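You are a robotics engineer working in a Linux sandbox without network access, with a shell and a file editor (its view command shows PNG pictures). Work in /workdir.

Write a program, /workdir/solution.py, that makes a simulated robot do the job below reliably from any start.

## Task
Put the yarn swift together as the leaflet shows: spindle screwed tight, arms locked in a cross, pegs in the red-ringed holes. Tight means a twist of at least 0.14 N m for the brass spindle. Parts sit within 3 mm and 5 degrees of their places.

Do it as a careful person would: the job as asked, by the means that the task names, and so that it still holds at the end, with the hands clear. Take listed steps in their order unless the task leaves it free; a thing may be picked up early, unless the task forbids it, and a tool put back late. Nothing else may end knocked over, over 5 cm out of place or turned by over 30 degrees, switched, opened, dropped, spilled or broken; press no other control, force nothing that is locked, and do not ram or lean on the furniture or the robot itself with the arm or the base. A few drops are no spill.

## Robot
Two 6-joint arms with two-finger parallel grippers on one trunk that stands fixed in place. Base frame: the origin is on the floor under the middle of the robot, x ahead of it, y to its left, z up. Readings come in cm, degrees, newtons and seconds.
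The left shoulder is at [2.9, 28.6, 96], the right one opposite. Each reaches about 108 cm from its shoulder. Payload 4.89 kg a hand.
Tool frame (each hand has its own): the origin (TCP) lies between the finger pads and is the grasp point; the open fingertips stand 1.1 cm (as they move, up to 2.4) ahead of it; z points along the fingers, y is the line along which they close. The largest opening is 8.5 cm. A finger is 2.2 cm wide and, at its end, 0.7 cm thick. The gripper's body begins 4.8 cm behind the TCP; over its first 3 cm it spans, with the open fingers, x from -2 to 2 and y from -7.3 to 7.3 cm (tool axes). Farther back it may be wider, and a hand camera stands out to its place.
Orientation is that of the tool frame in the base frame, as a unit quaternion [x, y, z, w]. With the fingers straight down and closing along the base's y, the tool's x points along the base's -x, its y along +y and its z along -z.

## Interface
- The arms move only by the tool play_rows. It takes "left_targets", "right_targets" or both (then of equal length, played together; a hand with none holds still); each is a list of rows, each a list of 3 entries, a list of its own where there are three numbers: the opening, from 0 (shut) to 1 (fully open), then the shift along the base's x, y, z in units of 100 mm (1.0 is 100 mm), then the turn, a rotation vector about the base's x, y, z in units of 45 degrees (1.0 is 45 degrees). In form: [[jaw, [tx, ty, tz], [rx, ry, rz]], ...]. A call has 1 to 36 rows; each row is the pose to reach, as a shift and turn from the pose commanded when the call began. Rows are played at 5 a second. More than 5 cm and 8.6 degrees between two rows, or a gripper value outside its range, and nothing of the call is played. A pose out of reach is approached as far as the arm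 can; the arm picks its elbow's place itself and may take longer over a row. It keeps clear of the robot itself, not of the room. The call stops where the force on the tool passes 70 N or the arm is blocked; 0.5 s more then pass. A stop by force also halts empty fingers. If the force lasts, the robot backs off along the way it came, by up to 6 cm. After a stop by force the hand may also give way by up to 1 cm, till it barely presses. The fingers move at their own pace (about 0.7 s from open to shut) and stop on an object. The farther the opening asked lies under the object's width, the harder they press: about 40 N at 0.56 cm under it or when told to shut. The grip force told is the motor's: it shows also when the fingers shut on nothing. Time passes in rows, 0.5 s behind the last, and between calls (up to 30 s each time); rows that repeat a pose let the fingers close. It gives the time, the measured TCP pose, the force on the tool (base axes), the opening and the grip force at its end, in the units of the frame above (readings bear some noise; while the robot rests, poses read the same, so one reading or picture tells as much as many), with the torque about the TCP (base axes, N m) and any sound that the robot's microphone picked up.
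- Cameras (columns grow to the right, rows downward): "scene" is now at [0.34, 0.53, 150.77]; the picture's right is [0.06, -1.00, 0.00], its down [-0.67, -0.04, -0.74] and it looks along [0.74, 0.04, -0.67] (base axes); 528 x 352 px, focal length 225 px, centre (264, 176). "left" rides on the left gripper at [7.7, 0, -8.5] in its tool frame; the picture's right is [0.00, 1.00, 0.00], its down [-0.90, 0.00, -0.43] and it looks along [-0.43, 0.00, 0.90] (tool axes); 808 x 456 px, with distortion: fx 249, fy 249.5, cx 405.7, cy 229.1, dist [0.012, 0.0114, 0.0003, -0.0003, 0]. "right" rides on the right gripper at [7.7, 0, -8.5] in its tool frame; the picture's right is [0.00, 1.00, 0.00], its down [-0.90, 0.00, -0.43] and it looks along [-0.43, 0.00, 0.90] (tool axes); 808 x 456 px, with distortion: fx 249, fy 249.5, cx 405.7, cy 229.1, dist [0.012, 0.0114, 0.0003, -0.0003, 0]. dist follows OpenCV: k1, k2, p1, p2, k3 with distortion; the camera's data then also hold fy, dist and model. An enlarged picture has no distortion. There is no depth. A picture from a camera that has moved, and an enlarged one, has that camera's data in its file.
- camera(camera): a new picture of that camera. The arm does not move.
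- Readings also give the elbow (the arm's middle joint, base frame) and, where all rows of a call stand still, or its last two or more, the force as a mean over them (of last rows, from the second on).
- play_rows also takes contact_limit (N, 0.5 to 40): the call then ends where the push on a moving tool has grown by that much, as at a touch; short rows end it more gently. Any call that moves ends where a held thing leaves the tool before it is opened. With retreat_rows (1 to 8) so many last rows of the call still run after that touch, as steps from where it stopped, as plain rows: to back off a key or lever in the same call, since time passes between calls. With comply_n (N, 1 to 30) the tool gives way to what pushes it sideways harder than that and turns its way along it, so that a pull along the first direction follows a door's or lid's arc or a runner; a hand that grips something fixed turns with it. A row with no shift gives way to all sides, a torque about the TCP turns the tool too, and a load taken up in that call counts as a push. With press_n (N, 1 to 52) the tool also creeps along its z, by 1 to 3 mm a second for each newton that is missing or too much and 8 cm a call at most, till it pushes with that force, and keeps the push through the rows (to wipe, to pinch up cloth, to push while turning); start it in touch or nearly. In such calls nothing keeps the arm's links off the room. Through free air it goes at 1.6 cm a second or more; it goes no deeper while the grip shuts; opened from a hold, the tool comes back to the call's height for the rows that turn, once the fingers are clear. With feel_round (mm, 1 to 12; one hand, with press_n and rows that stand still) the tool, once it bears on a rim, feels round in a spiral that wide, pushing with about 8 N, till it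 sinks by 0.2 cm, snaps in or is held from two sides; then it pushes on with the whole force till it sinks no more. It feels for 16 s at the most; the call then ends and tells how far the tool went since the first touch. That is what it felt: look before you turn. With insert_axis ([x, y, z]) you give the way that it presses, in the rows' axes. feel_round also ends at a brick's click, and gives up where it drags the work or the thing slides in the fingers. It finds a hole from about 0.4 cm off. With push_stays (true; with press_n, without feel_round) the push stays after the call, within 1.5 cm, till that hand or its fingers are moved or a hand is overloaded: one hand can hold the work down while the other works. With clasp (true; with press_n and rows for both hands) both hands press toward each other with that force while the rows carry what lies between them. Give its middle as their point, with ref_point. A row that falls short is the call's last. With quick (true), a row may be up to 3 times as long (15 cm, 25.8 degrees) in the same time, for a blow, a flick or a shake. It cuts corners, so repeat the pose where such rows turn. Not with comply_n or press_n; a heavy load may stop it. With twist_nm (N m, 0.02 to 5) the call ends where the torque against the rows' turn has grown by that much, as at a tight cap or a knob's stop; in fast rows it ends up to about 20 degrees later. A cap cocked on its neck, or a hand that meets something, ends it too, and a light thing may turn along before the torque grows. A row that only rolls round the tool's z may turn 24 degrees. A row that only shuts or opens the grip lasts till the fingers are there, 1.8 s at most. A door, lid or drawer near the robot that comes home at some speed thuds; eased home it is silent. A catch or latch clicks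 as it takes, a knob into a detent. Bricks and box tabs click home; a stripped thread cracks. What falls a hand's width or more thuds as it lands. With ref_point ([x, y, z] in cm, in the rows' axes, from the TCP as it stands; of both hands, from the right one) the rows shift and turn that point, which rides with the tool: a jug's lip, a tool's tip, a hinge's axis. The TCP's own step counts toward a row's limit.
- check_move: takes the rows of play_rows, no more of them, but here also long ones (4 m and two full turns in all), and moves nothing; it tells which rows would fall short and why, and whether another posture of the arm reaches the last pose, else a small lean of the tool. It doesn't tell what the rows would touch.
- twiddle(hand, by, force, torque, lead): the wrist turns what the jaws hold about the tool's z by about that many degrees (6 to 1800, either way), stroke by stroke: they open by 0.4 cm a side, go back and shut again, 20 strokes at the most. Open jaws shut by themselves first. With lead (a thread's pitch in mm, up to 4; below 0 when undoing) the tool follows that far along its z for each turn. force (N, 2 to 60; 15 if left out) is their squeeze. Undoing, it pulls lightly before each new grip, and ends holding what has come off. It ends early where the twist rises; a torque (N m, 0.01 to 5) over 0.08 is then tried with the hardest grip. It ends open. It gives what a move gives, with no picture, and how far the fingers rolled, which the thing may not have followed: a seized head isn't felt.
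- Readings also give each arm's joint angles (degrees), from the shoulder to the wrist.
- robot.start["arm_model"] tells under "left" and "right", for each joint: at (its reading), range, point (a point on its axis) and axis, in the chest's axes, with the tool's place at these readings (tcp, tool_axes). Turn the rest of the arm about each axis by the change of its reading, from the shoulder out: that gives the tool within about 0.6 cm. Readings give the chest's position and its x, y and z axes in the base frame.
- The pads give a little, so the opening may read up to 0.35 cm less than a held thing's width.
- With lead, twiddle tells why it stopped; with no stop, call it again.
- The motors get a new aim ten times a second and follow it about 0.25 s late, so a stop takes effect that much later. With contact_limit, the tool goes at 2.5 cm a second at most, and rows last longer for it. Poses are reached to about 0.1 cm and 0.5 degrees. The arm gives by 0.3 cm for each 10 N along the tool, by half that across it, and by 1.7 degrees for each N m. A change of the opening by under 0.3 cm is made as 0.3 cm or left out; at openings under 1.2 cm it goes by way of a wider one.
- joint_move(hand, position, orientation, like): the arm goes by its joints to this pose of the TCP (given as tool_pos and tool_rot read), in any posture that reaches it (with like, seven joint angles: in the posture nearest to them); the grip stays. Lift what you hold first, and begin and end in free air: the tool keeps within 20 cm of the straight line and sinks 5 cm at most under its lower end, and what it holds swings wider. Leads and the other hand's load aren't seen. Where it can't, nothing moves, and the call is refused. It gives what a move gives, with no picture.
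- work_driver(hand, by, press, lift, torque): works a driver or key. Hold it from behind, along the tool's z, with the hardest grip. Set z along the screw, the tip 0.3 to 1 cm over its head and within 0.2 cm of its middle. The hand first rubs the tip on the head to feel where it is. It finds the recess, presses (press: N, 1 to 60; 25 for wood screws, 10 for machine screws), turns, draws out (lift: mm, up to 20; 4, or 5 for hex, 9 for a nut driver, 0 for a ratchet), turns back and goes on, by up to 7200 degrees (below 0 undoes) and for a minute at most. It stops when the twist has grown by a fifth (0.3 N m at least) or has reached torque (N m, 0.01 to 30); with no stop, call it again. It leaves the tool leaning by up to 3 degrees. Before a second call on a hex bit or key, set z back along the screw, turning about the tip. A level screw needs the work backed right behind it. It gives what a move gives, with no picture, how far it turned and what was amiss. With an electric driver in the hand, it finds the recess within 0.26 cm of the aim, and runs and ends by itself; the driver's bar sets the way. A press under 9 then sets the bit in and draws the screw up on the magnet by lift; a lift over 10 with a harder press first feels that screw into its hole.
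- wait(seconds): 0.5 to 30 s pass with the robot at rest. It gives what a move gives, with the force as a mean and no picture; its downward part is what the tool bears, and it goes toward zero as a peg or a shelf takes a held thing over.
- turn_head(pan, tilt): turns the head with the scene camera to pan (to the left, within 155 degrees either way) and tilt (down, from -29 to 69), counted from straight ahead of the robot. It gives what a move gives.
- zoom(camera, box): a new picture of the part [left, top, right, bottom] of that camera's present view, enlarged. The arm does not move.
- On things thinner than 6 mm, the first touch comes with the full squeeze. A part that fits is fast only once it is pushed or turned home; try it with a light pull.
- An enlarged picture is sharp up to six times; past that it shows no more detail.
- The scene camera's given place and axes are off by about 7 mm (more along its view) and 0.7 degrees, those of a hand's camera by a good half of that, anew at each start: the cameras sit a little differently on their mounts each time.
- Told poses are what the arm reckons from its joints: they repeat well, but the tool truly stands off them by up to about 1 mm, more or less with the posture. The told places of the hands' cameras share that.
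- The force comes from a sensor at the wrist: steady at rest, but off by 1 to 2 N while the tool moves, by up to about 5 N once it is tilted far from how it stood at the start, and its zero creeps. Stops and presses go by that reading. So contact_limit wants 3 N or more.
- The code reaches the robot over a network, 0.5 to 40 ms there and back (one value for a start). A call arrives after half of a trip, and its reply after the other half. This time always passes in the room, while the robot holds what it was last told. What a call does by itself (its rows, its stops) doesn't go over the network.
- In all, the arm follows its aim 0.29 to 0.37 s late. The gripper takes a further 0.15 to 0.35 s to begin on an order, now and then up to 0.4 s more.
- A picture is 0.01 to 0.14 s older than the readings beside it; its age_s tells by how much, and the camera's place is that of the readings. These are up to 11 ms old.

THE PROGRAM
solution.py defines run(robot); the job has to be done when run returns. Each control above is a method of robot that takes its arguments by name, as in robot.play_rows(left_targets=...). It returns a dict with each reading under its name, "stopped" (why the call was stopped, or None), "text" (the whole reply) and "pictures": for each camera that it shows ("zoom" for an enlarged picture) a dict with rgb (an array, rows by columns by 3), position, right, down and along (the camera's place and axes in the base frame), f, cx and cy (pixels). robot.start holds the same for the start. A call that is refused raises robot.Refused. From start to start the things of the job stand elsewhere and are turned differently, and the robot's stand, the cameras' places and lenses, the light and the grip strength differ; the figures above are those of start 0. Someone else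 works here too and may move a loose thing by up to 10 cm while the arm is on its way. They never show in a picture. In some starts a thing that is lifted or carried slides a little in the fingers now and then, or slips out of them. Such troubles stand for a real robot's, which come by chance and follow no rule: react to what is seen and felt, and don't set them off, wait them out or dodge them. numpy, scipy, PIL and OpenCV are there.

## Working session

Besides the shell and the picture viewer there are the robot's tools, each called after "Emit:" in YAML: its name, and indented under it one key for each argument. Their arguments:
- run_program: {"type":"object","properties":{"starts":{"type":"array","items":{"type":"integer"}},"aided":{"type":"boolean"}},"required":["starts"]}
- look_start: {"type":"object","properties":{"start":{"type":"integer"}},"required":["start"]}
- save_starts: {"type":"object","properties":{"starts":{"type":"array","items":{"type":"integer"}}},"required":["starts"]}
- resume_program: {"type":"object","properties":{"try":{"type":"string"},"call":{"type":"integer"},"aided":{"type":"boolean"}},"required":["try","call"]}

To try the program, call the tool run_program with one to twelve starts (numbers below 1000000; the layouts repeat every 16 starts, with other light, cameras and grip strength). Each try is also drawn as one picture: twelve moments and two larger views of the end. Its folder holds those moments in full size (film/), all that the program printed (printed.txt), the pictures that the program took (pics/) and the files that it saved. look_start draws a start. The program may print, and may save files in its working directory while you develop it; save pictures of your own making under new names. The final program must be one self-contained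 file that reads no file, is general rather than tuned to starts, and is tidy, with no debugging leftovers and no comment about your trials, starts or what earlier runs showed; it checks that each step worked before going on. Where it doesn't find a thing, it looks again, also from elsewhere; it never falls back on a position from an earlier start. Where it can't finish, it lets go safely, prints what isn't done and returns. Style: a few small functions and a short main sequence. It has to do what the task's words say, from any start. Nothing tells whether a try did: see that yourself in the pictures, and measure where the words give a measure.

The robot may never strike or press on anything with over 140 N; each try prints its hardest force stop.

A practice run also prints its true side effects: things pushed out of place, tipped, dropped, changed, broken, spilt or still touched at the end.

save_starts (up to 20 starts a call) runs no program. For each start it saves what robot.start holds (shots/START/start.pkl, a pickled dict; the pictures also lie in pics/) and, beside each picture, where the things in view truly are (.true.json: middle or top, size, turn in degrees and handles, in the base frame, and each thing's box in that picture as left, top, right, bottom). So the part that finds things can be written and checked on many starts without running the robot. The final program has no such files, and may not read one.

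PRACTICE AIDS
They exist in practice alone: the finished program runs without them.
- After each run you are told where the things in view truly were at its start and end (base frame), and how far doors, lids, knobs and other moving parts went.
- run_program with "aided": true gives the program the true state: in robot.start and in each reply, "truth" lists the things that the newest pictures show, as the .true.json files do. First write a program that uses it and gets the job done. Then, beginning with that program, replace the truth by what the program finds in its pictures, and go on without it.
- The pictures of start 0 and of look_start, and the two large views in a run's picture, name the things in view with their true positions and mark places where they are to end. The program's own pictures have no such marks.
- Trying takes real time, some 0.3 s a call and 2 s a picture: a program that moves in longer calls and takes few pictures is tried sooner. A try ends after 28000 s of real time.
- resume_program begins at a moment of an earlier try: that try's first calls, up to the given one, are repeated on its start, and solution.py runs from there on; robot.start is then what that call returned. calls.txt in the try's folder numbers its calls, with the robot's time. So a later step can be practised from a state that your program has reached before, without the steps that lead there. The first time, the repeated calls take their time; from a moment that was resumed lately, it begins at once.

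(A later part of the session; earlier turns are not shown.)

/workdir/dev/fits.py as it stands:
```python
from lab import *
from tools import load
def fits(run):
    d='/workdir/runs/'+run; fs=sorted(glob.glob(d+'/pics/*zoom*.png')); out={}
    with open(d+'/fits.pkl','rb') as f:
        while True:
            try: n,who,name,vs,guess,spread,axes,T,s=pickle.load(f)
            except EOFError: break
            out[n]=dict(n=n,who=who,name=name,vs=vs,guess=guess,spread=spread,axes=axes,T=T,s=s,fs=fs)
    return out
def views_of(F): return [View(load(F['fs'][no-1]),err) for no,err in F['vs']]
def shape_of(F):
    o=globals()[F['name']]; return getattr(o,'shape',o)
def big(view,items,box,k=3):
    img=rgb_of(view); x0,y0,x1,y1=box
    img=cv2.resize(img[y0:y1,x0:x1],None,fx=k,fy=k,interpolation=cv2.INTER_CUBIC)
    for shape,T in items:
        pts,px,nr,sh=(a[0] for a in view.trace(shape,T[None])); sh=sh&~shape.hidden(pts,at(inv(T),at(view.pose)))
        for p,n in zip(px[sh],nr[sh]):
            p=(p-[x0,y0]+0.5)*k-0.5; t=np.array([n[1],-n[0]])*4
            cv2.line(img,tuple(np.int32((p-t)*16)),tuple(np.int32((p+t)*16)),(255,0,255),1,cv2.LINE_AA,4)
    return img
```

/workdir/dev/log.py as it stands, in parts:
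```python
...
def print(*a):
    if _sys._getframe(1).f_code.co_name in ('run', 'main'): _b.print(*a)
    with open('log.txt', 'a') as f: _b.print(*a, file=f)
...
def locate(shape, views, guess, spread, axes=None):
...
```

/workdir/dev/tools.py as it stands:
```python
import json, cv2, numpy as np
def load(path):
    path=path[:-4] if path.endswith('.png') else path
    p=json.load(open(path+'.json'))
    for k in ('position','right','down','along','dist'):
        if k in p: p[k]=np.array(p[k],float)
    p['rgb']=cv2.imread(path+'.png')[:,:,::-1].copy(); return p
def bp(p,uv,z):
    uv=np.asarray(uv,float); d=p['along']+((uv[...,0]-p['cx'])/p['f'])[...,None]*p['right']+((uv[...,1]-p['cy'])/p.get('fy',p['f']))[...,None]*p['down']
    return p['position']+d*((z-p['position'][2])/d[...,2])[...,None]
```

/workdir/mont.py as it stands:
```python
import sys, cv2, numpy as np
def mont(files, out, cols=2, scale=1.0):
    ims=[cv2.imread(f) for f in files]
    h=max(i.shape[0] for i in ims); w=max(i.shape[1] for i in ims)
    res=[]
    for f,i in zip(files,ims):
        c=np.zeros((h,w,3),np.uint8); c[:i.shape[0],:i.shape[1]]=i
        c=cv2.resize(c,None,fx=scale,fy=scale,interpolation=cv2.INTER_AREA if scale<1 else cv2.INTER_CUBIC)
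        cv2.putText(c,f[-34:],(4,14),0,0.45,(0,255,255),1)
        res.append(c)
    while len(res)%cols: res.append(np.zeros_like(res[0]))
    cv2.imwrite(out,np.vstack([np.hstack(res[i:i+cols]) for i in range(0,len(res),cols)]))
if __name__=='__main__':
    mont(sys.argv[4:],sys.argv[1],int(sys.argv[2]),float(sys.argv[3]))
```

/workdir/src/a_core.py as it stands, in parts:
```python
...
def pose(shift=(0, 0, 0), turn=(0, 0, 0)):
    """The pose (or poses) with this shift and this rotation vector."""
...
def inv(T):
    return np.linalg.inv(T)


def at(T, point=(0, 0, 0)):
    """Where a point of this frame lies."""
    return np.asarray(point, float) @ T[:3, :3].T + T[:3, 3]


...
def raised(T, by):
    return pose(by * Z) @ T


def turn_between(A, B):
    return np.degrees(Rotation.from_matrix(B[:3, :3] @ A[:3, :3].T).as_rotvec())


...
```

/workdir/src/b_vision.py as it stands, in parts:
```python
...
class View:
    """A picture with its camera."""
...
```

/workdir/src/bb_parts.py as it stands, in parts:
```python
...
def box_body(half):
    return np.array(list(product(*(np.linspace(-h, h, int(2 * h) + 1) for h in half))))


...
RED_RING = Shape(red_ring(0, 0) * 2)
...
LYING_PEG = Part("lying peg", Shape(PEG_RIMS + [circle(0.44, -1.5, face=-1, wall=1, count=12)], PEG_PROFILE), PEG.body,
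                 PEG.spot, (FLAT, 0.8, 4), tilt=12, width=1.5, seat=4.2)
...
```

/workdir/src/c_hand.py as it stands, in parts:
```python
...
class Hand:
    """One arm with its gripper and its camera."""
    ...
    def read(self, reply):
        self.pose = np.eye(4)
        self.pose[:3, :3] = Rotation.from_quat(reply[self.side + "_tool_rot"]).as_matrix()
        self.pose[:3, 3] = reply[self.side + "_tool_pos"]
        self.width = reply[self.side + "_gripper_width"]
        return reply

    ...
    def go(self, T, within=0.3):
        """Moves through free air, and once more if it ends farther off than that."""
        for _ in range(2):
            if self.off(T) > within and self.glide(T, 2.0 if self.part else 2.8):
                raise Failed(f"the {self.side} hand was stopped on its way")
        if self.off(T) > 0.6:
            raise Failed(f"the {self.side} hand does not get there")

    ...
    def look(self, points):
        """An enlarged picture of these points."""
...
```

View /workdir/v/a.png

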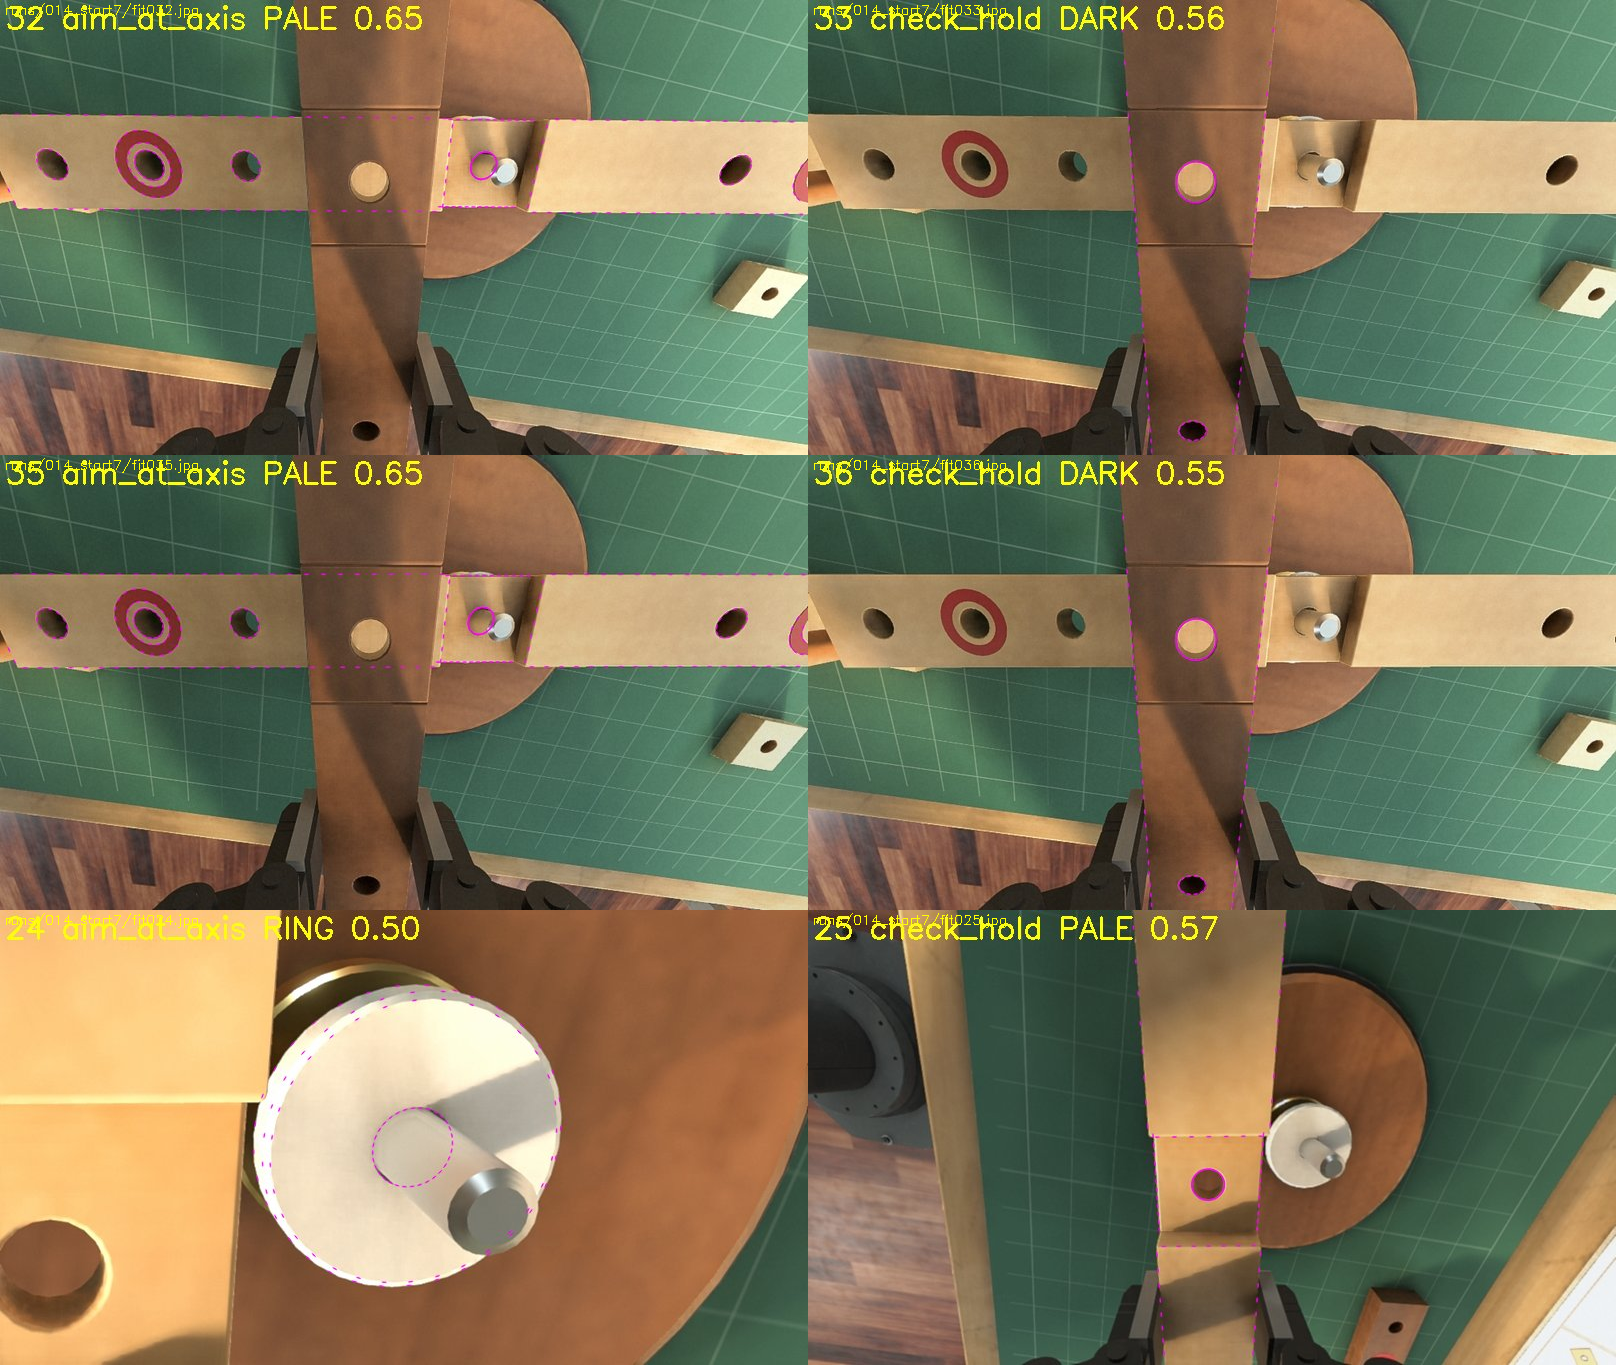

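```bash
cd /workdir && grep -n "57[0-9]\.\|56[89]\." runs/014_start7/calls.txt | cut -c1-200; for s in 1 3 11 14 4 9; do grep -h "plan.*dark arm" runs/014_start$s/printed.txt | head -1 | cut -c1-220; done; cat > solution.py <<'E'
import numpy as np
def run(robot):
    print(robot.start['text'][:900])
    r=robot.zoom(camera='right',box=[335,0,475,79]); r=robot.zoom(camera='right',box=[270,10,540,162])
    r=robot.zoom(camera='left',box=[200,0,808,343])
E
```

```text
196:196 568.5 s play_rows
197:197 569.9 s play_rows
198:198 569.9 s zoom
199:199 570.3 s zoom
200:200 572.7 s play_rows
201:201 574.0 s play_rows
202:202 575.9 s play_rows
203:203 577.6 s play_rows
204:204 579.2 s play_rows
  t525.7 plan (0.1s): dark arm right tool [ 89.87 -38.91  77.67] z [ 0.03  0.   -1.  ] posture [  9.3   82.46 101.6 ] held [4.5 0.  1.6] clear 5.1 goal [81.57 -6.94 81.42] yaw -178 posture [  4.46  13.33 107.22]
  t657.7 plan (0.1s): dark arm right tool [ 90.18 -33.94  77.64] z [-0.  0. -1.] posture [  7.95  98.   101.85] held [4.5 0.  1.6] clear 6.3 goal [81.56 -1.97 81.42] yaw -175 posture [  2.24  13.17 107.22]
  t526.8 plan (0.1s): dark arm right tool [ 97.24 -22.97  77.89] z [ 0.09 -0.   -1.  ] posture [  1.3   95.65 101.14] held [8.5  0.   1.81] clear 6.6 goal [86.49  8.1  81.46] yaw 2 posture [   4.34 -156.22  107.47]
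  t520.8 plan (0.0s): dark arm right tool [ 92.58 -23.65  77.73] z [-0.   -0.21 -0.98] posture [  2.78  98.73 101.66] held [4.44 0.   0.85] clear 1.7 goal [81.59  2.97 81.37] yaw -162 posture [  4.9    4.26 104.72]
  t705.0 plan (0.1s): dark arm right tool [ 92.45 -21.07  77.62] z [ 0.01 -0.   -1.  ] posture [  3.69  97.24 101.76] held [6.5 0.  1.6] clear 7.1 goal [81.64  8.08 81.35] yaw 0 posture [   6.58 -153.59  107.15]
  t858.4 plan (0.1s): dark arm right tool [ 97.3  -30.98  77.71] z [ 0.08 -0.   -1.  ] posture [  2.55  90.54 100.99] held [ 6.5 -0.   1.8] clear 8.4 goal [85.67 -1.74 81.34] yaw -4 posture [   8.17 -156.1   107.34]
```

Emit:
resume_program:
  try: "014_start7"
  call: 202

```text
start 7: the program ran to its end; ended at 576 s after 3 calls; force stops 0; side effects: swift upper is still touched; picture: runs/015_start7/film.png
truly, at the start (base frame, cm): bearing ring middle [77.5, -23.5, 76.3], turned -90.0 degrees; pale swift arm middle [85.2, 40.2, 76.0], turned 82.0 degrees; dark swift arm middle [93.7, -19.3, 76.0], turned 95.0 degrees; yarn peg middle [76.5, 43.0, 80.3], turned -90.0 degrees; yarn peg middle [76.5, 38.2, 80.3], turned -90.0 degrees; yarn peg middle [76.5, 33.4, 80.3], turned -90.0 degrees; yarn peg middle [76.5, 28.6, 80.3], turned -90.0 degrees; brass spindle middle [75.4, -6.3, 76.5], turned 78.0 degrees
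truly, at the end (base frame, cm): bearing ring middle [81.5, 8.0, 80.1], turned -47.0 degrees; pale swift arm middle [81.5, 8.0, 81.4], turned -80.0 degrees; dark swift arm middle [81.5, 8.0, 83.5], turned 10.0 degrees; yarn peg middle [76.5, 43.0, 80.3], turned -90.0 degrees; yarn peg middle [76.5, 38.2, 80.3], turned -90.0 degrees; yarn peg middle [76.5, 33.4, 80.3], turned -90.0 degrees; yarn peg middle [76.5, 28.6, 80.3], turned -90.0 degrees; brass spindle middle [81.5, 8.0, 80.4], turned 50.0 degrees; swift foot middle [81.5, 8.0, 76.6], turned -90.0 degrees; yarn swift project board middle [81.5, 8.0, 75.4], turned -90.0 degrees; yarn swift leaflet middle [115.1, 7.6, 87.3], turned -91.0 degrees
t: 575.9
left_tool_pos: [55.0, 40.03, 102.0]
left_tool_rot: [-0.115, 0.993, -0.001, 0.004]
left_force: [0.2, 0.0, 0.2]
left_ft_torque: [0.0, 0.01, -0.01]
left_gripper_width: 8.5
left_grasp_force: 0.0
left_joint angles: [-13.6, -0.3, 0.0, 108.7, 108.8, 89.8, -0.5]
left_elbow: [5.99, 41.31, 138.5]
right_tool_pos: [75.1, 6.8, 84.84]
right_tool_rot: [0.996, 0.092, 0.0, 0.001]
right_force: [0.1, -0.2, -0.9]
right_ft_torque: [0.02, 0.1, -0.03]
right_gripper_width: 3.18
right_grasp_force: 25.5
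right_joint angles: [26.2, 57.1, 0.0, 47.8, 104.8, 90.1, -164.4]
right_elbow: [37.69, -25.59, 119.09]
right joints allow a turn about the tool's z of: [340.0, -10.0]
chest position: [-0.01, -0.01, 96.0]
chest axes: [[1.0, 0.0, 0.0], [0.0, 1.0, 0.0], [0.0, 0.0, 1.0]]
head pan, tilt: [8.1, 42.5]
stopped in row 6 (right hand): the force on the tool changed by as much as was asked; the commanded pose now lies
```

```bash
cd /workdir && ls runs/015_start7/pics; python3 mont.py v/a.png 2 1.0 runs/015_start7/pics/*zoom*.png
```

```text
236_zoom.json
236_zoom.png
237_zoom.json
237_zoom.png
238_zoom.json
238_zoom.png
```

View /workdir/v/a.png

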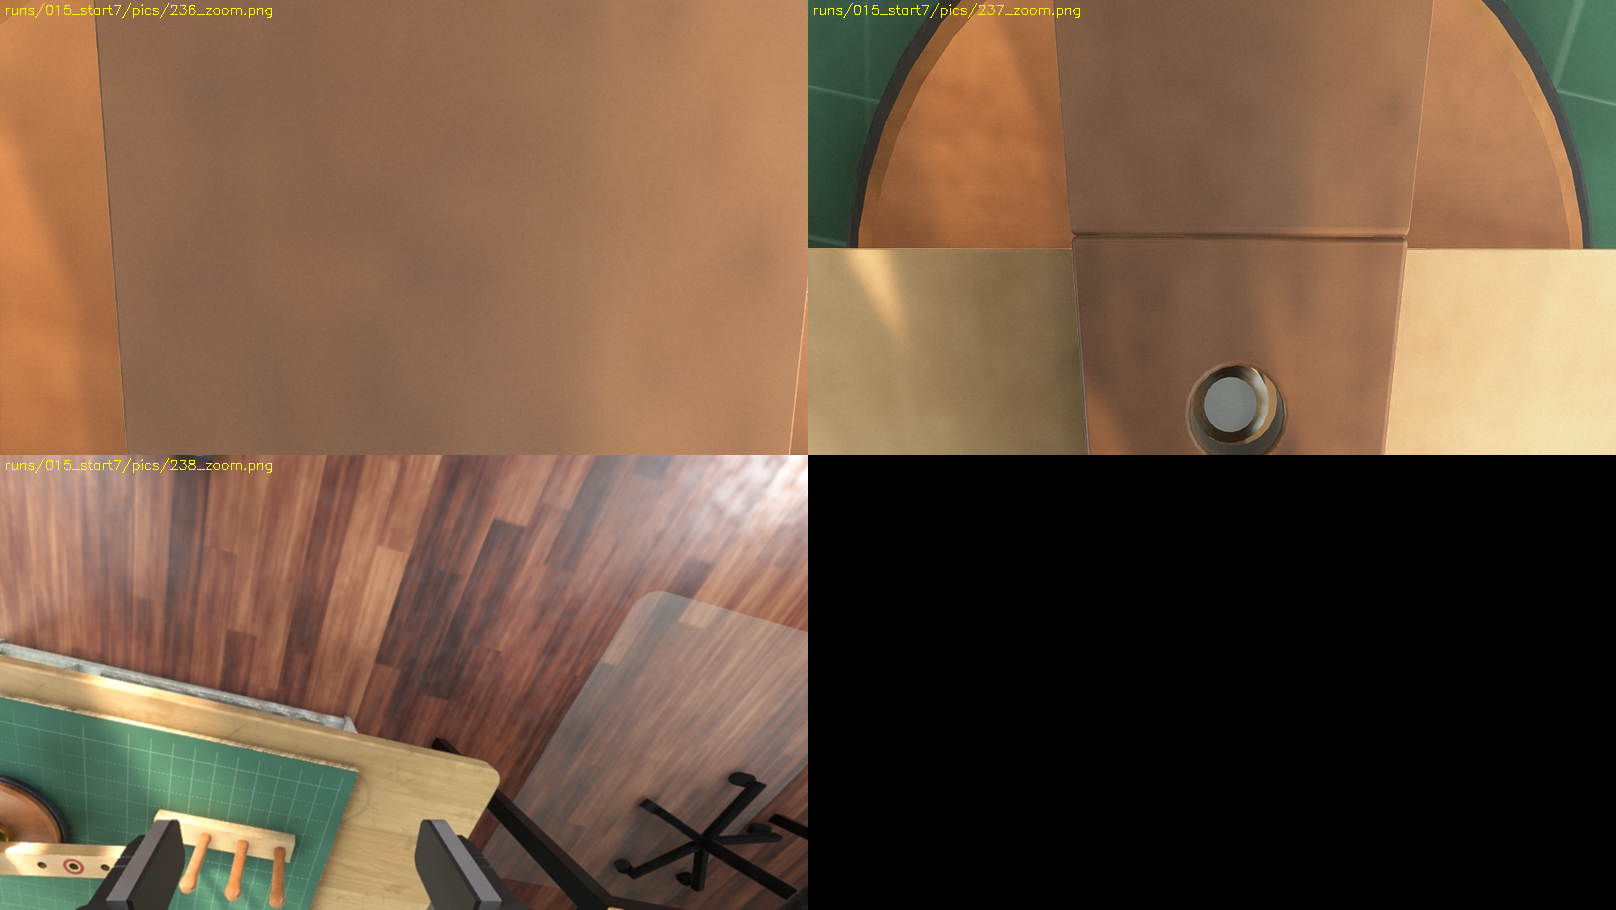

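```bash
cd /workdir && for s in 3 1; do echo "#### $s"; awk '/set_peg/{p=1} p' runs/014_start$s/printed.txt | grep -E "plan|touch|aim_at|Looking|inspect PEG.* 8[23]\.[0-9]*\] moved" | cut -c1-215 | head -34; done; grep -n " 10[345][0-9]\.[0-9] s" runs/014_start3/calls.txt | head -20 | tr '\n' ';'
```

```text
#### 3
  t725.2 plan (0.1s): peg right tool [76.41 18.51 84.87] z [ 0.1   0.43 -0.9 ] posture [  7.45 -47.56 103.57] held [3.35 0.   7.18] clear 2.0 goal [94.01 -0.89 82.32] yaw -160 posture [  4.41  -2.87 107.61]
  t743.6 touch (0.0s): right short 0.05 at [76.42 18.31 84.94] miss [ 0.   -0.02  0.05]
  #59 t755.4 aim_at_hole RED_RING score 0.78 at [93.93 -0.92 82.4 ] moved [-0.08 -0.03  0.08] turned [0. 0. 0.] pics [85]
  t761.0 touch (0.0s): right short 0.07 at [93.73 -1.   90.3 ] miss [ 0.03 -0.   -0.06]
  #62 t771.6 inspect PEG score 0.68 at [94.03 -0.96 82.26] moved [ 0.09 -0.03 -0.14] turned [ 0.12 -0.44  2.28] pics [87, 88]
  t780.9 plan (0.1s): peg left tool [76.51 33.11 84.74] z [ 0.11 -0.29 -0.95] posture [ 24.03  80.46 107.14] held [2.36 0.   7.58] clear 2.3 goal [ 82.63 -14.42  82.32] yaw 140 posture [  3.35  12.2  110.25]
  t792.5 touch (0.0s): left short 0.10 at [76.52 33.01 84.7 ] miss [ 0.04 -0.08 -0.05]
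  #67 t806.1 aim_at_hole RED_RING score 0.79 at [ 82.54 -14.42  82.33] moved [-0.09  0.    0.01] turned [0. 0. 0.] pics [93]
  t811.3 touch (0.0s): left short 1.21 at [ 82.47 -14.48  90.78] miss [-0.04 -0.04  1.21]
  #70 t815.5 aim_at_hole RED_RING score 0.79 at [ 82.49 -14.39  82.34] moved [-0.15  0.03  0.02] turned [0. 0. 0.] pics [95]
  t820.6 touch (0.0s): left short 1.27 at [ 82.41 -14.42  90.75] miss [-0.01 -0.01  1.27]
  #73 t824.8 aim_at_hole RED_RING score 0.80 at [ 82.48 -14.4   82.33] moved [-0.16  0.03  0.01] turned [0. 0. 0.] pics [97]
  t830.0 touch (0.0s): left short 1.25 at [ 82.49 -14.39  90.76] miss [0.03 0.01 1.25]
Looking again, since the lying peg does not go down into its place
  t844.2 touch (0.0s): left short 0.52 at [76.51 32.96 84.72] miss [-0.01 -0.05  0.52]
  t894.0 plan (0.1s): peg left tool [76.44 33.06 84.85] z [ 0.11 -0.29 -0.95] posture [ 24.03  81.5  107.26] held [2.36 0.   7.58] clear 2.3 goal [ 82.52 -14.43  82.32] yaw 139 posture [  3.44  12.71 110.25]
  t907.0 touch (0.0s): left short 0.03 at [76.44 33.2  84.89] miss [-0.03  0.    0.02]
  #81 t920.7 aim_at_hole RED_RING score 0.79 at [ 82.51 -14.4   82.33] moved [-0.    0.04  0.01] turned [0. 0. 0.] pics [109]
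  t925.9 touch (0.0s): left short 1.14 at [ 82.34 -14.33  90.9 ] miss [ 0.02 -0.01  1.14]
  #84 t930.1 aim_at_hole RED_RING score 0.79 at [ 82.55 -14.38  82.35] moved [0.03 0.05 0.03] turned [0. 0. 0.] pics [111]
  t935.2 touch (0.0s): left short 1.25 at [ 82.32 -14.26  90.92] miss [0.02 0.   1.25]
  #87 t939.4 aim_at_hole RED_RING score 0.79 at [ 82.61 -14.4   82.34] moved [0.1  0.03 0.02] turned [0. 0. 0.] pics [113]
  t944.5 touch (0.0s): left short 1.28 at [ 82.4  -14.23  90.94] miss [0.01 0.   1.28]
Looking again, since the lying peg does not go down into its place
  t959.0 touch (0.0s): left short 0.48 at [76.43 33.19 84.88] miss [-0.01 -0.01  0.48]
  t1007.9 plan (0.1s): peg left tool [76.44 33.08 84.9 ] z [ 0.1  -0.29 -0.95] posture [ 23.93  82.3  107.36] held [2.36 0.   7.58] clear 2.3 goal [ 82.82 -14.41  82.32] yaw 141 posture [  3.22  11.39 110.24]
  t1020.7 touch (0.0s): left short 0.04 at [76.51 33.22 84.9 ] miss [ 0.03 -0.   -0.02]
  #95 t1034.3 aim_at_hole RED_RING score 0.80 at [ 82.8  -14.39  82.33] moved [-0.02  0.01  0.01] turned [0. 0. 0.] pics [125]
  t1039.5 touch (0.0s): left short 1.20 at [ 82.66 -14.28  90.95] miss [0.05 0.   1.2 ]
  #98 t1043.7 aim_at_hole RED_RING score 0.79 at [ 82.8  -14.39  82.34] moved [-0.01  0.02  0.02] turned [0. 0. 0.] pics [127]
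  t1048.7 touch (0.0s): left short 1.32 at [ 82.47 -14.27  90.96] miss [-0.11 -0.05  1.32]
  #101 t1052.8 aim_at_hole RED_RING score 0.80 at [ 82.78 -14.37  82.34] moved [-0.03  0.04  0.02] turned [0. 0. 0.] pics [129]
  t1057.9 touch (0.0s): left short 1.39 at [ 82.6  -14.14  91.01] miss [0.06 0.07 1.39]
Looking again, since the lying peg does not go down into its place
#### 1
  t720.9 plan (0.1s): peg right tool [76.41 13.58 84.92] z [ 0.21  0.23 -0.95] posture [  9.62 -19.85 104.9 ] held [ 2.36 -0.    7.58] clear 1.6 goal [94.15 -6.5  82.32] yaw -163 posture [  3.47  -3.07 110.18]
  t739.8 touch (0.0s): right short 0.09 at [76.35 13.36 84.99] miss [ 0.02 -0.07  0.05]
  #60 t751.3 aim_at_hole RED_RING score 0.78 at [93.98 -6.53 82.41] moved [-0.16 -0.02  0.09] turned [0. 0. 0.] pics [85]
  t756.9 touch (0.0s): right short 0.07 at [93.79 -6.54 90.47] miss [-0.    0.06  0.03]
  #63 t767.4 inspect PEG score 0.71 at [94.03 -6.5  82.38] moved [ 0.05  0.02 -0.03] turned [ 0.27 -0.56 -2.39] pics [87, 88]
  t776.8 plan (0.1s): peg left tool [76.46 28.16 84.87] z [ 0.16 -0.41 -0.9 ] posture [ 25.44  77.21 105.53] held [ 3.35 -0.    7.18] clear 2.0 goal [ 82.04 -19.39  82.32] yaw 137 posture [  3.87  12.34 107.71]
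  t789.9 touch (0.0s): left short 0.07 at [76.41 28.35 84.96] miss [-0.02 -0.02  0.06]
  #68 t803.6 aim_at_hole RED_RING score 0.79 at [ 82.02 -19.44  82.33] moved [-0.02 -0.05  0.06] turned [0. 0. 0.] pics [93]
  t809.2 touch (0.0s): left short 0.07 at [ 81.9  -19.24  90.41] miss [0.02 0.03 0.06]
  #71 t818.9 inspect PEG score 0.74 at [ 82.03 -19.4   82.46] moved [0.02 0.04 0.13] turned [-0.24 -0.64 -3.  ] pics [95, 96]
  t825.4 plan (0.1s): peg left tool [76.49 18.44 84.93] z [ 0.01  0.   -1.  ] posture [ 17.51  63.28 109.02] held [-0.    0.    7.95] clear 2.4 goal [81.26  5.6  82.32] yaw 167 posture [  6.87  -3.38 114.47]
  t838.3 touch (0.0s): left short 0.04 at [76.51 18.45 84.94] miss [ 0.   -0.04  0.  ]
  #76 t848.7 aim_at_hole RED_RING score 0.79 at [81.21  5.53 82.29] moved [-0.06 -0.07  0.02] turned [0. 0. 0.] pics [101]
  t854.1 touch (0.0s): left short 0.77 at [81.3   5.52 90.91] miss [0.02 0.05 0.77]
  #79 t858.4 aim_at_hole RED_RING score 0.79 at [81.21  5.48 82.29] moved [-0.05 -0.12  0.02] turned [0. 0. 0.] pics [103]
  t863.8 touch (0.0s): left short 0.87 at [81.38  5.5  90.88] miss [0.02 0.06 0.86]
  #82 t868.1 aim_at_hole RED_RING score 0.79 at [81.24  5.5  82.27] moved [-0.02 -0.1   0.  ] turned [0. 0. 0.] pics [105]
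  t873.4 touch (0.0s): left short 0.95 at [81.42  5.49 90.92] miss [-0.03  0.02  0.95]
Looking again, since the lying peg does not go down into its place
  t884.0 touch (0.0s): left short 0.48 at [76.48 18.49 84.92] miss [-0.02  0.03  0.48]
  t933.8 plan (0.1s): peg left tool [76.49 18.5  84.9 ] z [ 0.01  0.   -1.  ] posture [ 17.51  63.8  109.  ] held [-0.   -0.    7.95] clear 2.3 goal [81.28  5.6  82.32] yaw 167 posture [  6.85  -3.29 114.47]
  t945.2 touch (0.0s): left short 0.07 at [76.47 18.56 84.94] miss [-0.04  0.04  0.04]
  #90 t955.9 aim_at_hole RED_RING score 0.79 at [81.26  5.49 82.29] moved [-0.02 -0.11  0.02] turned [0. 0. 0.] pics [117]
  t961.2 touch (0.0s): left short 0.81 at [81.35  5.54 90.88] miss [-0.01  0.08  0.81]
  #93 t965.5 aim_at_hole RED_RING score 0.79 at [81.33  5.47 82.29] moved [ 0.04 -0.13  0.03] turned [0. 0. 0.] pics [119]
  t970.8 touch (0.0s): left short 0.87 at [81.45  5.48 90.89] miss [0.04 0.06 0.87]
  #96 t975.1 aim_at_hole RED_RING score 0.79 at [81.43  5.48 82.28] moved [ 0.14 -0.12  0.01] turned [0. 0. 0.] pics [121]
  t980.4 touch (0.0s): left short 0.87 at [81.54  5.53 90.86] miss [0.   0.07 0.86]
Looking again, since the lying peg does not go down into its place
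  t991.0 touch (0.0s): left short 0.48 at [76.42 18.62 84.92] miss [-0.05  0.06  0.47]
  t1041.5 plan (0.1s): peg left tool [76.53 18.5  84.83] z [ 0.01  0.   -1.  ] posture [ 17.46  62.8  108.95] held [-0.   -0.    7.95] clear 2.3 goal [81.53  5.61 82.32] yaw 166 posture [  6.64  -2.11 114.47]
  t1053.9 touch (0.0s): left short 0.04 at [76.48 18.46 84.84] miss [ 0.01 -0.04 -0.01]
  #104 t1064.6 aim_at_hole RED_RING score 0.79 at [81.51  5.52 82.29] moved [-0.01 -0.08  0.02] turned [0. 0. 0.] pics [133]
  t1070.3 touch (0.0s): left short 0.08 at [81.66  5.52 89.99] miss [-0.03  0.06  0.03]
458:458 1033.0 s play_rows;459:459 1034.3 s play_rows;460:460 1034.3 s zoom;461:461 1034.5 s zoom;462:462 1036.5 s play_rows;463:463 1037.7 s play_rows;464:464 1039.5 s play_rows;465:465 1040.9 s play_rows;466:466 1042.5 s play_rows;467:467 1043.7 s play_rows;468:468 1043.7 s zoom;469:469 1043.8 s zoom;470:470 1045.8 s play_rows;471:471 1047.0 s play_rows;472:472 1048.7 s play_rows;473:473 1050.0 s play_rows;474:474 1051.7 s play_rows;475:475 1052.8 s play_rows;476:476 1052.8 s zoom;477:477 1053.0 s zoom;
```

```bash
cd /workdir && cat > exp1.py <<'E'
import numpy as np
from scipy.spatial.transform import Rotation as R
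np.set_printoptions(precision=2,suppress=True)
def run(robot):
    side='left'
    def tip(r):
        return np.array(r[side+'_tool_pos']), R.from_quat(r[side+'_tool_rot'])
    p0,r0=tip(robot.start); cmd=np.zeros(3)
    def mv(d,n=3,hold=1,**o):
        nonlocal cmd
        d=np.array(d,float)
        rows=[[0,(d*min(k/n,1)/10).tolist(),[0,0,0]] for k in range(1,n+1+hold)]
        r=robot.play_rows(**{side+'_targets':rows},**o); cmd=cmd+d
        p,q=tip(r); w=(q*r0.inv()).as_rotvec()
        print(d,'err',p-p0-cmd,'rot',np.degrees(w),'tip',p-p0-cmd+np.cross(w,[0,0,-9.5]),r[side+'_force'],r['stopped'] and 'STOP')
    mv([0,0,0]); mv([0,0,0],hold=6)
    for k in range(3): mv([0,0,.3])
    for k in range(4): mv([0,0,-.3])
    mv([0,0,0],hold=6)
    for d in ([.1,0,0],[.1,0,0],[-.1,0,0],[-.1,0,0],[-.1,0,0],[.1,0,0],[0,.1,0],[0,.1,0],[0,-.1,0],[0,-.1,0],[0,-.1,0],[0,.1,0]): mv(d)
    mv([0,0,3],6); mv([0,0,-3],6); mv([0,0,3],6); mv([0,0,-3],6,contact_limit=4);mv([0,0,0])
    mv([0,3,0],6); mv([0,-3,0],6); mv([3,0,0],6); mv([-3,0,0],6); mv([0,0,-.3])
E
cp exp1.py solution.py
```

```text
(no output)
```

Emit:
resume_program:
  try: "014_start3"
  call: 463

```text
start 3: the program ran to its end; ended at 1089 s after 32 calls; force stops 0; side effects: swift peg0 is still touched; picture: runs/016_start3/film.png
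truly, at the start (base frame, cm): bearing ring middle [77.5, -33.5, 76.3], turned -90.0 degrees; pale swift arm middle [97.4, 28.6, 76.0], turned -173.0 degrees; dark swift arm middle [91.1, -29.5, 76.0], turned 78.0 degrees; yarn peg middle [76.5, 33.0, 80.3], turned -90.0 degrees; yarn peg middle [76.5, 28.2, 80.3], turned -90.0 degrees; yarn peg middle [76.5, 23.4, 80.3], turned -90.0 degrees; yarn peg middle [76.5, 18.6, 80.3], turned -90.0 degrees; brass spindle middle [80.6, -16.7, 76.5], turned -37.0 degrees
truly, at the end (base frame, cm): pale swift arm middle [81.5, -2.0, 81.4], turned 96.0 degrees; dark swift arm middle [81.5, -2.0, 81.4], turned -173.0 degrees; yarn peg middle [83.0, -14.5, 87.3], turned -56.0 degrees; yarn peg middle [93.9, -0.6, 85.7], turned -147.0 degrees; brass spindle middle [81.5, -2.0, 80.4], turned 40.0 degrees; swift foot middle [81.5, -2.0, 76.6], turned -90.0 degrees; yarn swift project board middle [81.5, -2.0, 75.4], turned -90.0 degrees; yarn swift leaflet middle [115.1, -7.0, 87.3], turned -89.0 degrees
   0.  -0.3] err [ 0.   -0.02  0.  ] rot [0. 0. 0.] tip [ 0.   -0.02  0.  ] [1.7, -1.1, -1.8] None
[ 0.   0.  -0.3] err [ 0.02 -0.04 -0.02] rot [0. 0. 0.] tip [ 0.02 -0.04 -0.02] [1.3, -0.6, -1.5] None
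[0. 0. 0.] err [ 0.02 -0.04 -0.01] rot [0. 0. 0.] tip [ 0.02 -0.04 -0.01] [1.5, -0.9, -1.7] None
[0.1 0.  0. ] err [-0.   -0.03 -0.01] rot [0. 0. 0.] tip [-0.   -0.03 -0.01] [2.0, -0.3, -1.7] None
[0.1 0.  0. ] err [-0.   -0.02 -0.01] rot [0. 0. 0.] tip [-0.   -0.02 -0.01] [2.0, -0.4, -1.5] None
[-0.1  0.   0. ] err [-0.01 -0.04 -0.02] rot [0. 0. 0.] tip [-0.01 -0.04 -0.02] [1.7, 0.5, -1.8] None
[-0.1  0.   0. ] err [-0.01 -0.03 -0.03] rot [0. 0. 0.] tip [-0.01 -0.03 -0.03] [1.1, -1.0, -1.7] None
[-0.1  0.   0. ] err [ 0.01 -0.06 -0.04] rot [0. 0. 0.] tip [ 0.01 -0.06 -0.04] [1.7, -0.8, -3.0] None
[0.1 0.  0. ] err [-0.01 -0.05 -0.03] rot [0. 0. 0.] tip [-0.01 -0.05 -0.03] [1.6, -0.6, -2.0] None
[0.  0.1 0. ] err [ 0.   -0.04 -0.03] rot [0. 0. 0.] tip [ 0.   -0.04 -0.03] [1.3, -0.9, -2.8] None
[0.  0.1 0. ] err [-0.01 -0.04 -0.02] rot [0. 0. 0.] tip [-0.01 -0.04 -0.02] [2.1, -0.6, -1.9] None
[ 0.  -0.1  0. ] err [-0.01 -0.06 -0.04] rot [0. 0. 0.] tip [-0.01 -0.06 -0.04] [1.6, -0.4, -2.2] None
[ 0.  -0.1  0. ] err [ 0.   -0.05 -0.04] rot [0. 0. 0.] tip [ 0.   -0.05 -0.04] [1.2, 0.2, -1.5] None
[ 0.  -0.1  0. ] err [-0.01 -0.05 -0.04] rot [0. 0. 0.] tip [-0.01 -0.05 -0.04] [1.4, 0.0, -2.0] None
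[0.  0.1 0. ] err [ 0.   -0.05 -0.01] rot [0. 0. 0.] tip [ 0.   -0.05 -0.01] [1.0, -0.4, -1.2] None
[0. 0. 3.] err [-0.02 -0.04 -0.04] rot [0. 0. 0.] tip [-0.02 -0.04 -0.04] [1.8, -1.0, -1.8] None
[ 0.  0. -3.] err [-0.01 -0.06  0.04] rot [0. 0. 0.] tip [-0.01 -0.06  0.04] [0.8, -0.8, -0.8] None
[0. 0. 3.] err [-0.04 -0.06  0.04] rot [0. 0. 0.] tip [-0.04 -0.06  0.04] [1.4, -0.7, -1.9] None
[ 0.  0. -3.] err [-0.03 -0.07 -0.01] rot [0. 0. 0.] tip [-0.03 -0.07 -0.01] [1.9, -0.5, -1.5] None
[0. 0. 0.] err [-0.03 -0.07 -0.01] rot [0. 0. 0.] tip [-0.03 -0.07 -0.01] [1.5, -0.9, -2.0] None
[0. 3. 0.] err [-0.03 -0.05  0.03] rot [0. 0. 0.] tip [-0.03 -0.05  0.03] [1.3, -1.2, -1.3] None
[ 0. -3.  0.] err [ 0.03 -0.06  0.  ] rot [0. 0. 0.] tip [ 0.03 -0.06  0.  ] [1.4, 0.1, -2.1] None
[3. 0. 0.] err [-0.01 -0.02 -0.03] rot [0. 0. 0.] tip [-0.01 -0.02 -0.03] [1.2, 0.0, -1.5] None
[-3.  0.  0.] err [ 0.01 -0.06  0.  ] rot [0. 0. 0.] tip [ 0.01 -0.06  0.  ] [1.7, -0.5, -1.6] None
[ 0.   0.  -0.3] err [ 0.02 -0.08 -0.01] rot [0. 0. 0.] tip [ 0.02 -0.08 -0.01] [1.3, -0.9, -1.9] None
```

```bash
cd /workdir && ls && cat > exp2.py <<'E'
import numpy as np
np.set_printoptions(precision=2,suppress=True)
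def run(robot):
    side='left'
    p=np.array(robot.start[side+'_tool_pos']); p0=p.copy()
    def mv(goal,n=3,hold=1,**o):
        nonlocal p
        d=p0+goal-p
        rows=[[0,(d*min(k/n,1)/10).tolist(),[0,0,0]] for k in range(1,n+1+hold)]
        r=robot.play_rows(**{side+'_targets':rows},**o); p=np.array(r[side+'_tool_pos']); return r
    mv([0,0,-0.75]); robot.zoom(camera='left',box=[335,130,475,209]); robot.zoom(camera='left',box=[305,110,505,222])
    for dx,dy in [(0,0),(-.1,0),(.1,0),(0,.1),(0,-.1),(-.2,0),(.2,0),(0,.2),(0,-.2),(-.1,.1),(-.1,-.1),(.1,.1),(.1,-.1),(0,0)]:
        mv([dx,dy,-0.6]); mv([dx,dy,-0.6])
        a=p-p0
        r=mv([dx,dy,-2.5],n=14,contact_limit=3.5)
        print((dx,dy),a[:2],'z',round(p[2]-p0[2],2),bool(r['stopped']))
        mv([dx,dy,-0.6],n=4)
E
cp exp2.py solution.py
```

```text
build.sh
dev
exp1.py
mont.py
pics
runs
shots
solution.py
src
start0
v
```

Emit:
resume_program:
  try: "014_start3"
  call: 463

```text
start 3: the program ran to its end; ended at 1143 s after 59 calls; force stops 0; side effects: swift peg0 is still touched; picture: runs/017_start3/film.png
truly, at the start (base frame, cm): bearing ring middle [77.5, -33.5, 76.3], turned -90.0 degrees; pale swift arm middle [97.4, 28.6, 76.0], turned -173.0 degrees; dark swift arm middle [91.1, -29.5, 76.0], turned 78.0 degrees; yarn peg middle [76.5, 33.0, 80.3], turned -90.0 degrees; yarn peg middle [76.5, 28.2, 80.3], turned -90.0 degrees; yarn peg middle [76.5, 23.4, 80.3], turned -90.0 degrees; yarn peg middle [76.5, 18.6, 80.3], turned -90.0 degrees; brass spindle middle [80.6, -16.7, 76.5], turned -37.0 degrees
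truly, at the end (base frame, cm): pale swift arm middle [81.5, -2.0, 81.4], turned 97.0 degrees; dark swift arm middle [81.5, -2.0, 81.4], turned -172.0 degrees; yarn peg middle [83.0, -14.4, 87.3], turned -56.0 degrees; yarn peg middle [93.9, -0.2, 85.7], turned -147.0 degrees; brass spindle middle [81.5, -2.0, 80.4], turned 40.0 degrees; swift foot middle [81.5, -2.0, 76.6], turned -90.0 degrees; yarn swift project board middle [81.5, -2.0, 75.4], turned -90.0 degrees; yarn swift leaflet middle [115.1, -7.0, 87.3], turned -89.0 degrees
(0, 0) [0.03 0.03] z -1.41 True
(-0.1, 0) [-0.12  0.07] z -1.54 True
(0.1, 0) [ 0.09 -0.02] z -2.26 True
(0, 0.1) [-0.02  0.12] z -2.47 True
(0, -0.1) [ 0.02 -0.11] z -1.63 True
(-0.2, 0) [-0.25 -0.07] z -2.53 False
(0.2, 0) [0.25 0.04] z -2.53 False
(0, 0.2) [-0.03  0.19] z -1.4 True
(0, -0.2) [ 0.   -0.19] z -1.48 True
(-0.1, 0.1) [-0.15  0.14] z -1.57 True
(-0.1, -0.1) [-0.16 -0.13] z -2.41 False
(0.1, 0.1) [0.07 0.1 ] z -2.08 False
(0.1, -0.1) [ 0.04 -0.15] z -1.59 True
(0, 0) [0.01 0.03] z -2.42 False
```

```bash
cd /workdir && python3 mont.py v/a.png 2 1.0 runs/017_start3/pics/*zoom*.png runs/014_start3/fit09{5,6}.jpg
```

```text
(no output)
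```

View /workdir/v/a.png

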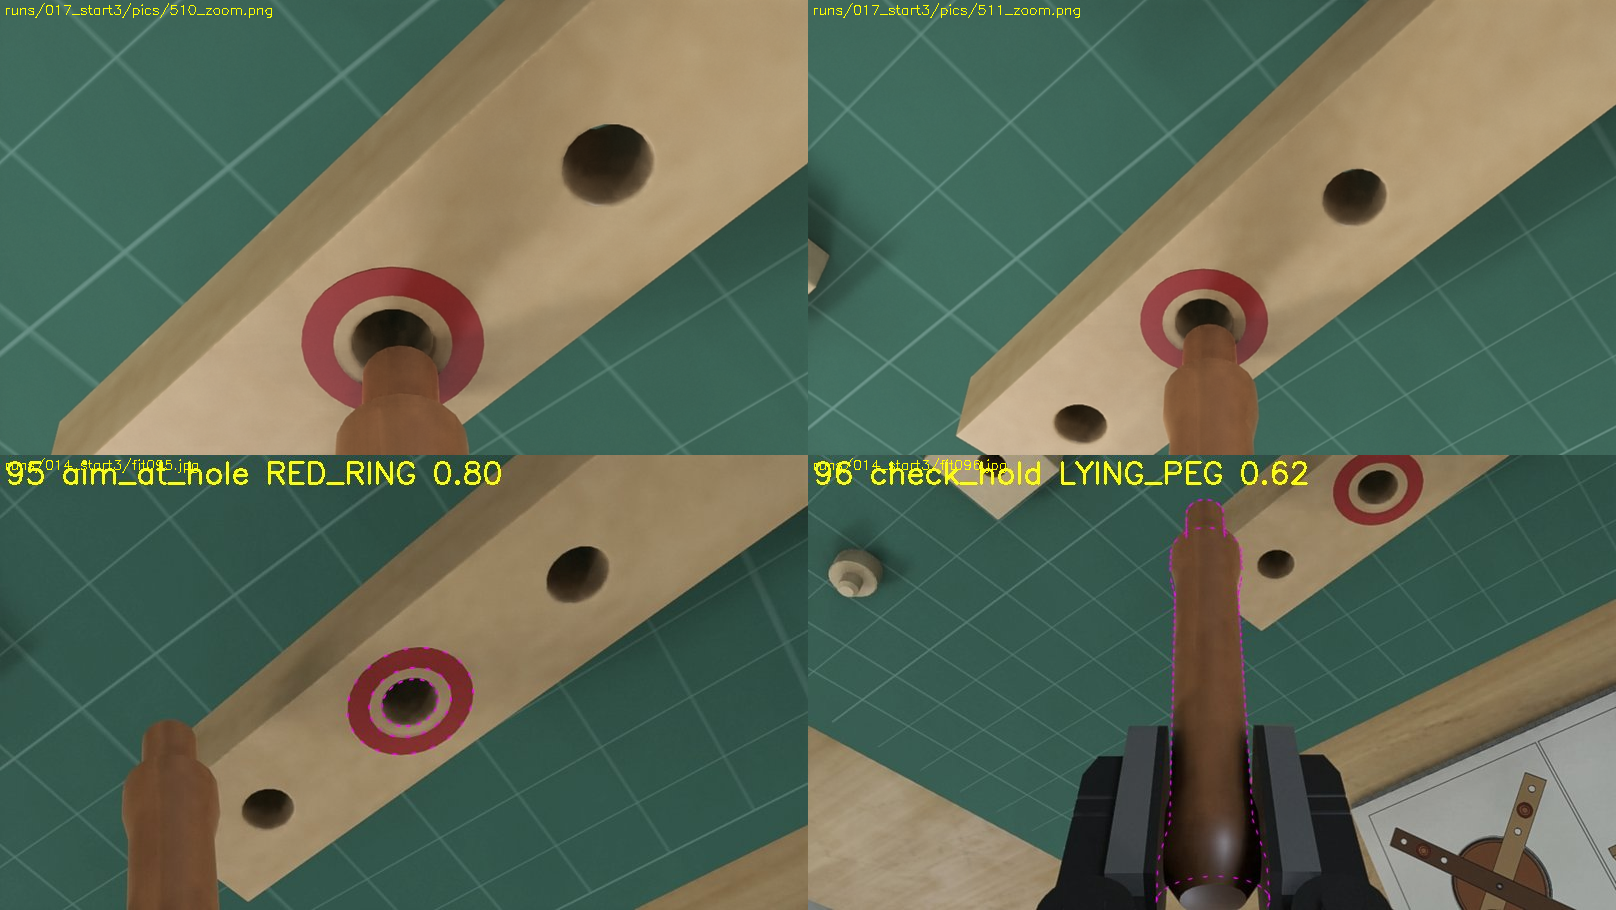

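```bash
cd /workdir/dev && cat > pg1.py <<'E'
from fits import *
F=fits('014_start3')
ring,peg=F[95],F[96]; err=ring['vs'][0][1]
print('mount err',at(err),turn_between(np.eye(4),err))
v0=views_of(ring)[0]; v1=views_of(peg)[0]
print('aside ring',at(ring['T']),'cam',at(v0.pose), v0.pose[:3,0])
tipcam=at(inv(v1.pose),at(peg['T'],(0,0,-1.6))); print('tip in cam (aside)',tipcam)
for f in sorted(glob.glob('/workdir/runs/017_start3/pics/*zoom*.png')):
    v=View(load(f),err)
    T,s=locate(RED_RING,[v],ring['T'],[.5,.5,.2,0,0,0]); print('above ring',at(T),s,'d',at(T)-at(ring['T']))
    P0=v.pose@inv(v1.pose)@peg['T']
    print(' predicted tip',at(P0,(0,0,-1.6)))
    P,s=locate(LYING_PEG.shape,[v],P0,[.2,.2,.02,0,0,0]); print(' fitted tip',at(P,(0,0,-1.6)),s)
for sp in (0.01,0.2,0.6):
    T,s=locate(RED_RING,[v0],ring['T'],[.5,.5,sp,0,0,0]); print(sp,at(T))
print(open(F[95]['fs'][ring['vs'][0][0]-1][:-4]+'.json').read())
E
python3 pg1.py
```

```text
mount err [-0.069 -0.391 -0.289] [0.089 0.048 0.471]
aside ring [ 82.8   -14.395  82.328] cam [ 71.801 -11.389  98.619] [0.633 0.774 0.019]
tip in cam (aside) [-0.106 -2.49  17.822]
above ring [ 82.746 -14.379  82.158] 0.5557479367220747 d [-0.054  0.016 -0.17 ]
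 predicted tip [ 82.848 -14.362  82.567]
 fitted tip [ 82.853 -14.355  82.567] 0.26710105955541896
above ring [ 82.746 -14.375  82.156] 0.5586144290399242 d [-0.054  0.02  -0.172]
 predicted tip [ 82.848 -14.362  82.567]
 fitted tip [ 82.849 -14.358  82.567] 0.3888096880490015
0.01 [ 82.8   -14.395  82.328]
0.2 [ 82.797 -14.394  82.332]
0.6 [ 82.797 -14.394  82.333]
{"position": [72.22, -11.64, 98.67], "right": [0.6286, 0.7777, 0.0123], "down": [0.5698, -0.4712, 0.6733], "along": [0.5294, -0.4161, -0.7392], "f": 1035.1, "cx": 175.6, "cy": 426.4, "age_s": 0.026}
```

```bash
cd /workdir && cat > exp3.py <<'E'

np.set_printoptions(precision=3,suppress=True,linewidth=200)
def run(robot):
    pics={s:robot.camera(camera=s)['pictures'][s] for s in ('left','right')}
    robot.start['pictures']=pics
    robot.start.setdefault('arm_model',{'left':{'point':[[6,42,0]]}})
    h=Hand(robot,'left'); h.jaw=0; h.width=1.6
    h.mount_error=pose([-0.069,-0.391,-0.289],[0.089,0.048,0.471])
    P0=h.pose.copy(); ring=pose([82.8,-14.395,82.328])
    for y,z,wait in [(0,0,0),(-4.5,0,0),(-4.5,0,1),(-4.5,3,0),(-4.5,0,0),(4.5,0,0),(2,0,0),(-2,0,0),(0,2,0),(0,0,0),(0,-.5,0),(0,-.75,0)]:
        h.go(raised(P0@pose(y*Y),z),0.02)
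        if wait: robot.wait(seconds=1)
        v=h.look(at(ring, box_body((2.5, 2.5, 0))))
        a,s=locate(RED_RING,[v],ring,[.6,.6,.6,0,0,0]); b,_=locate(RED_RING,[v],ring,[.6,.6,.001,0,0,0])
        print(y,z,'free',at(a)-at(ring),round(s,2),'fixed',(at(b)-at(ring))[:2],'cam',at(inv(h.pose@h.mount)@v.told),turn_between(h.pose@h.mount,v.told))
E
cat src/*.py exp3.py > solution.py
```

```text
(no output)
```

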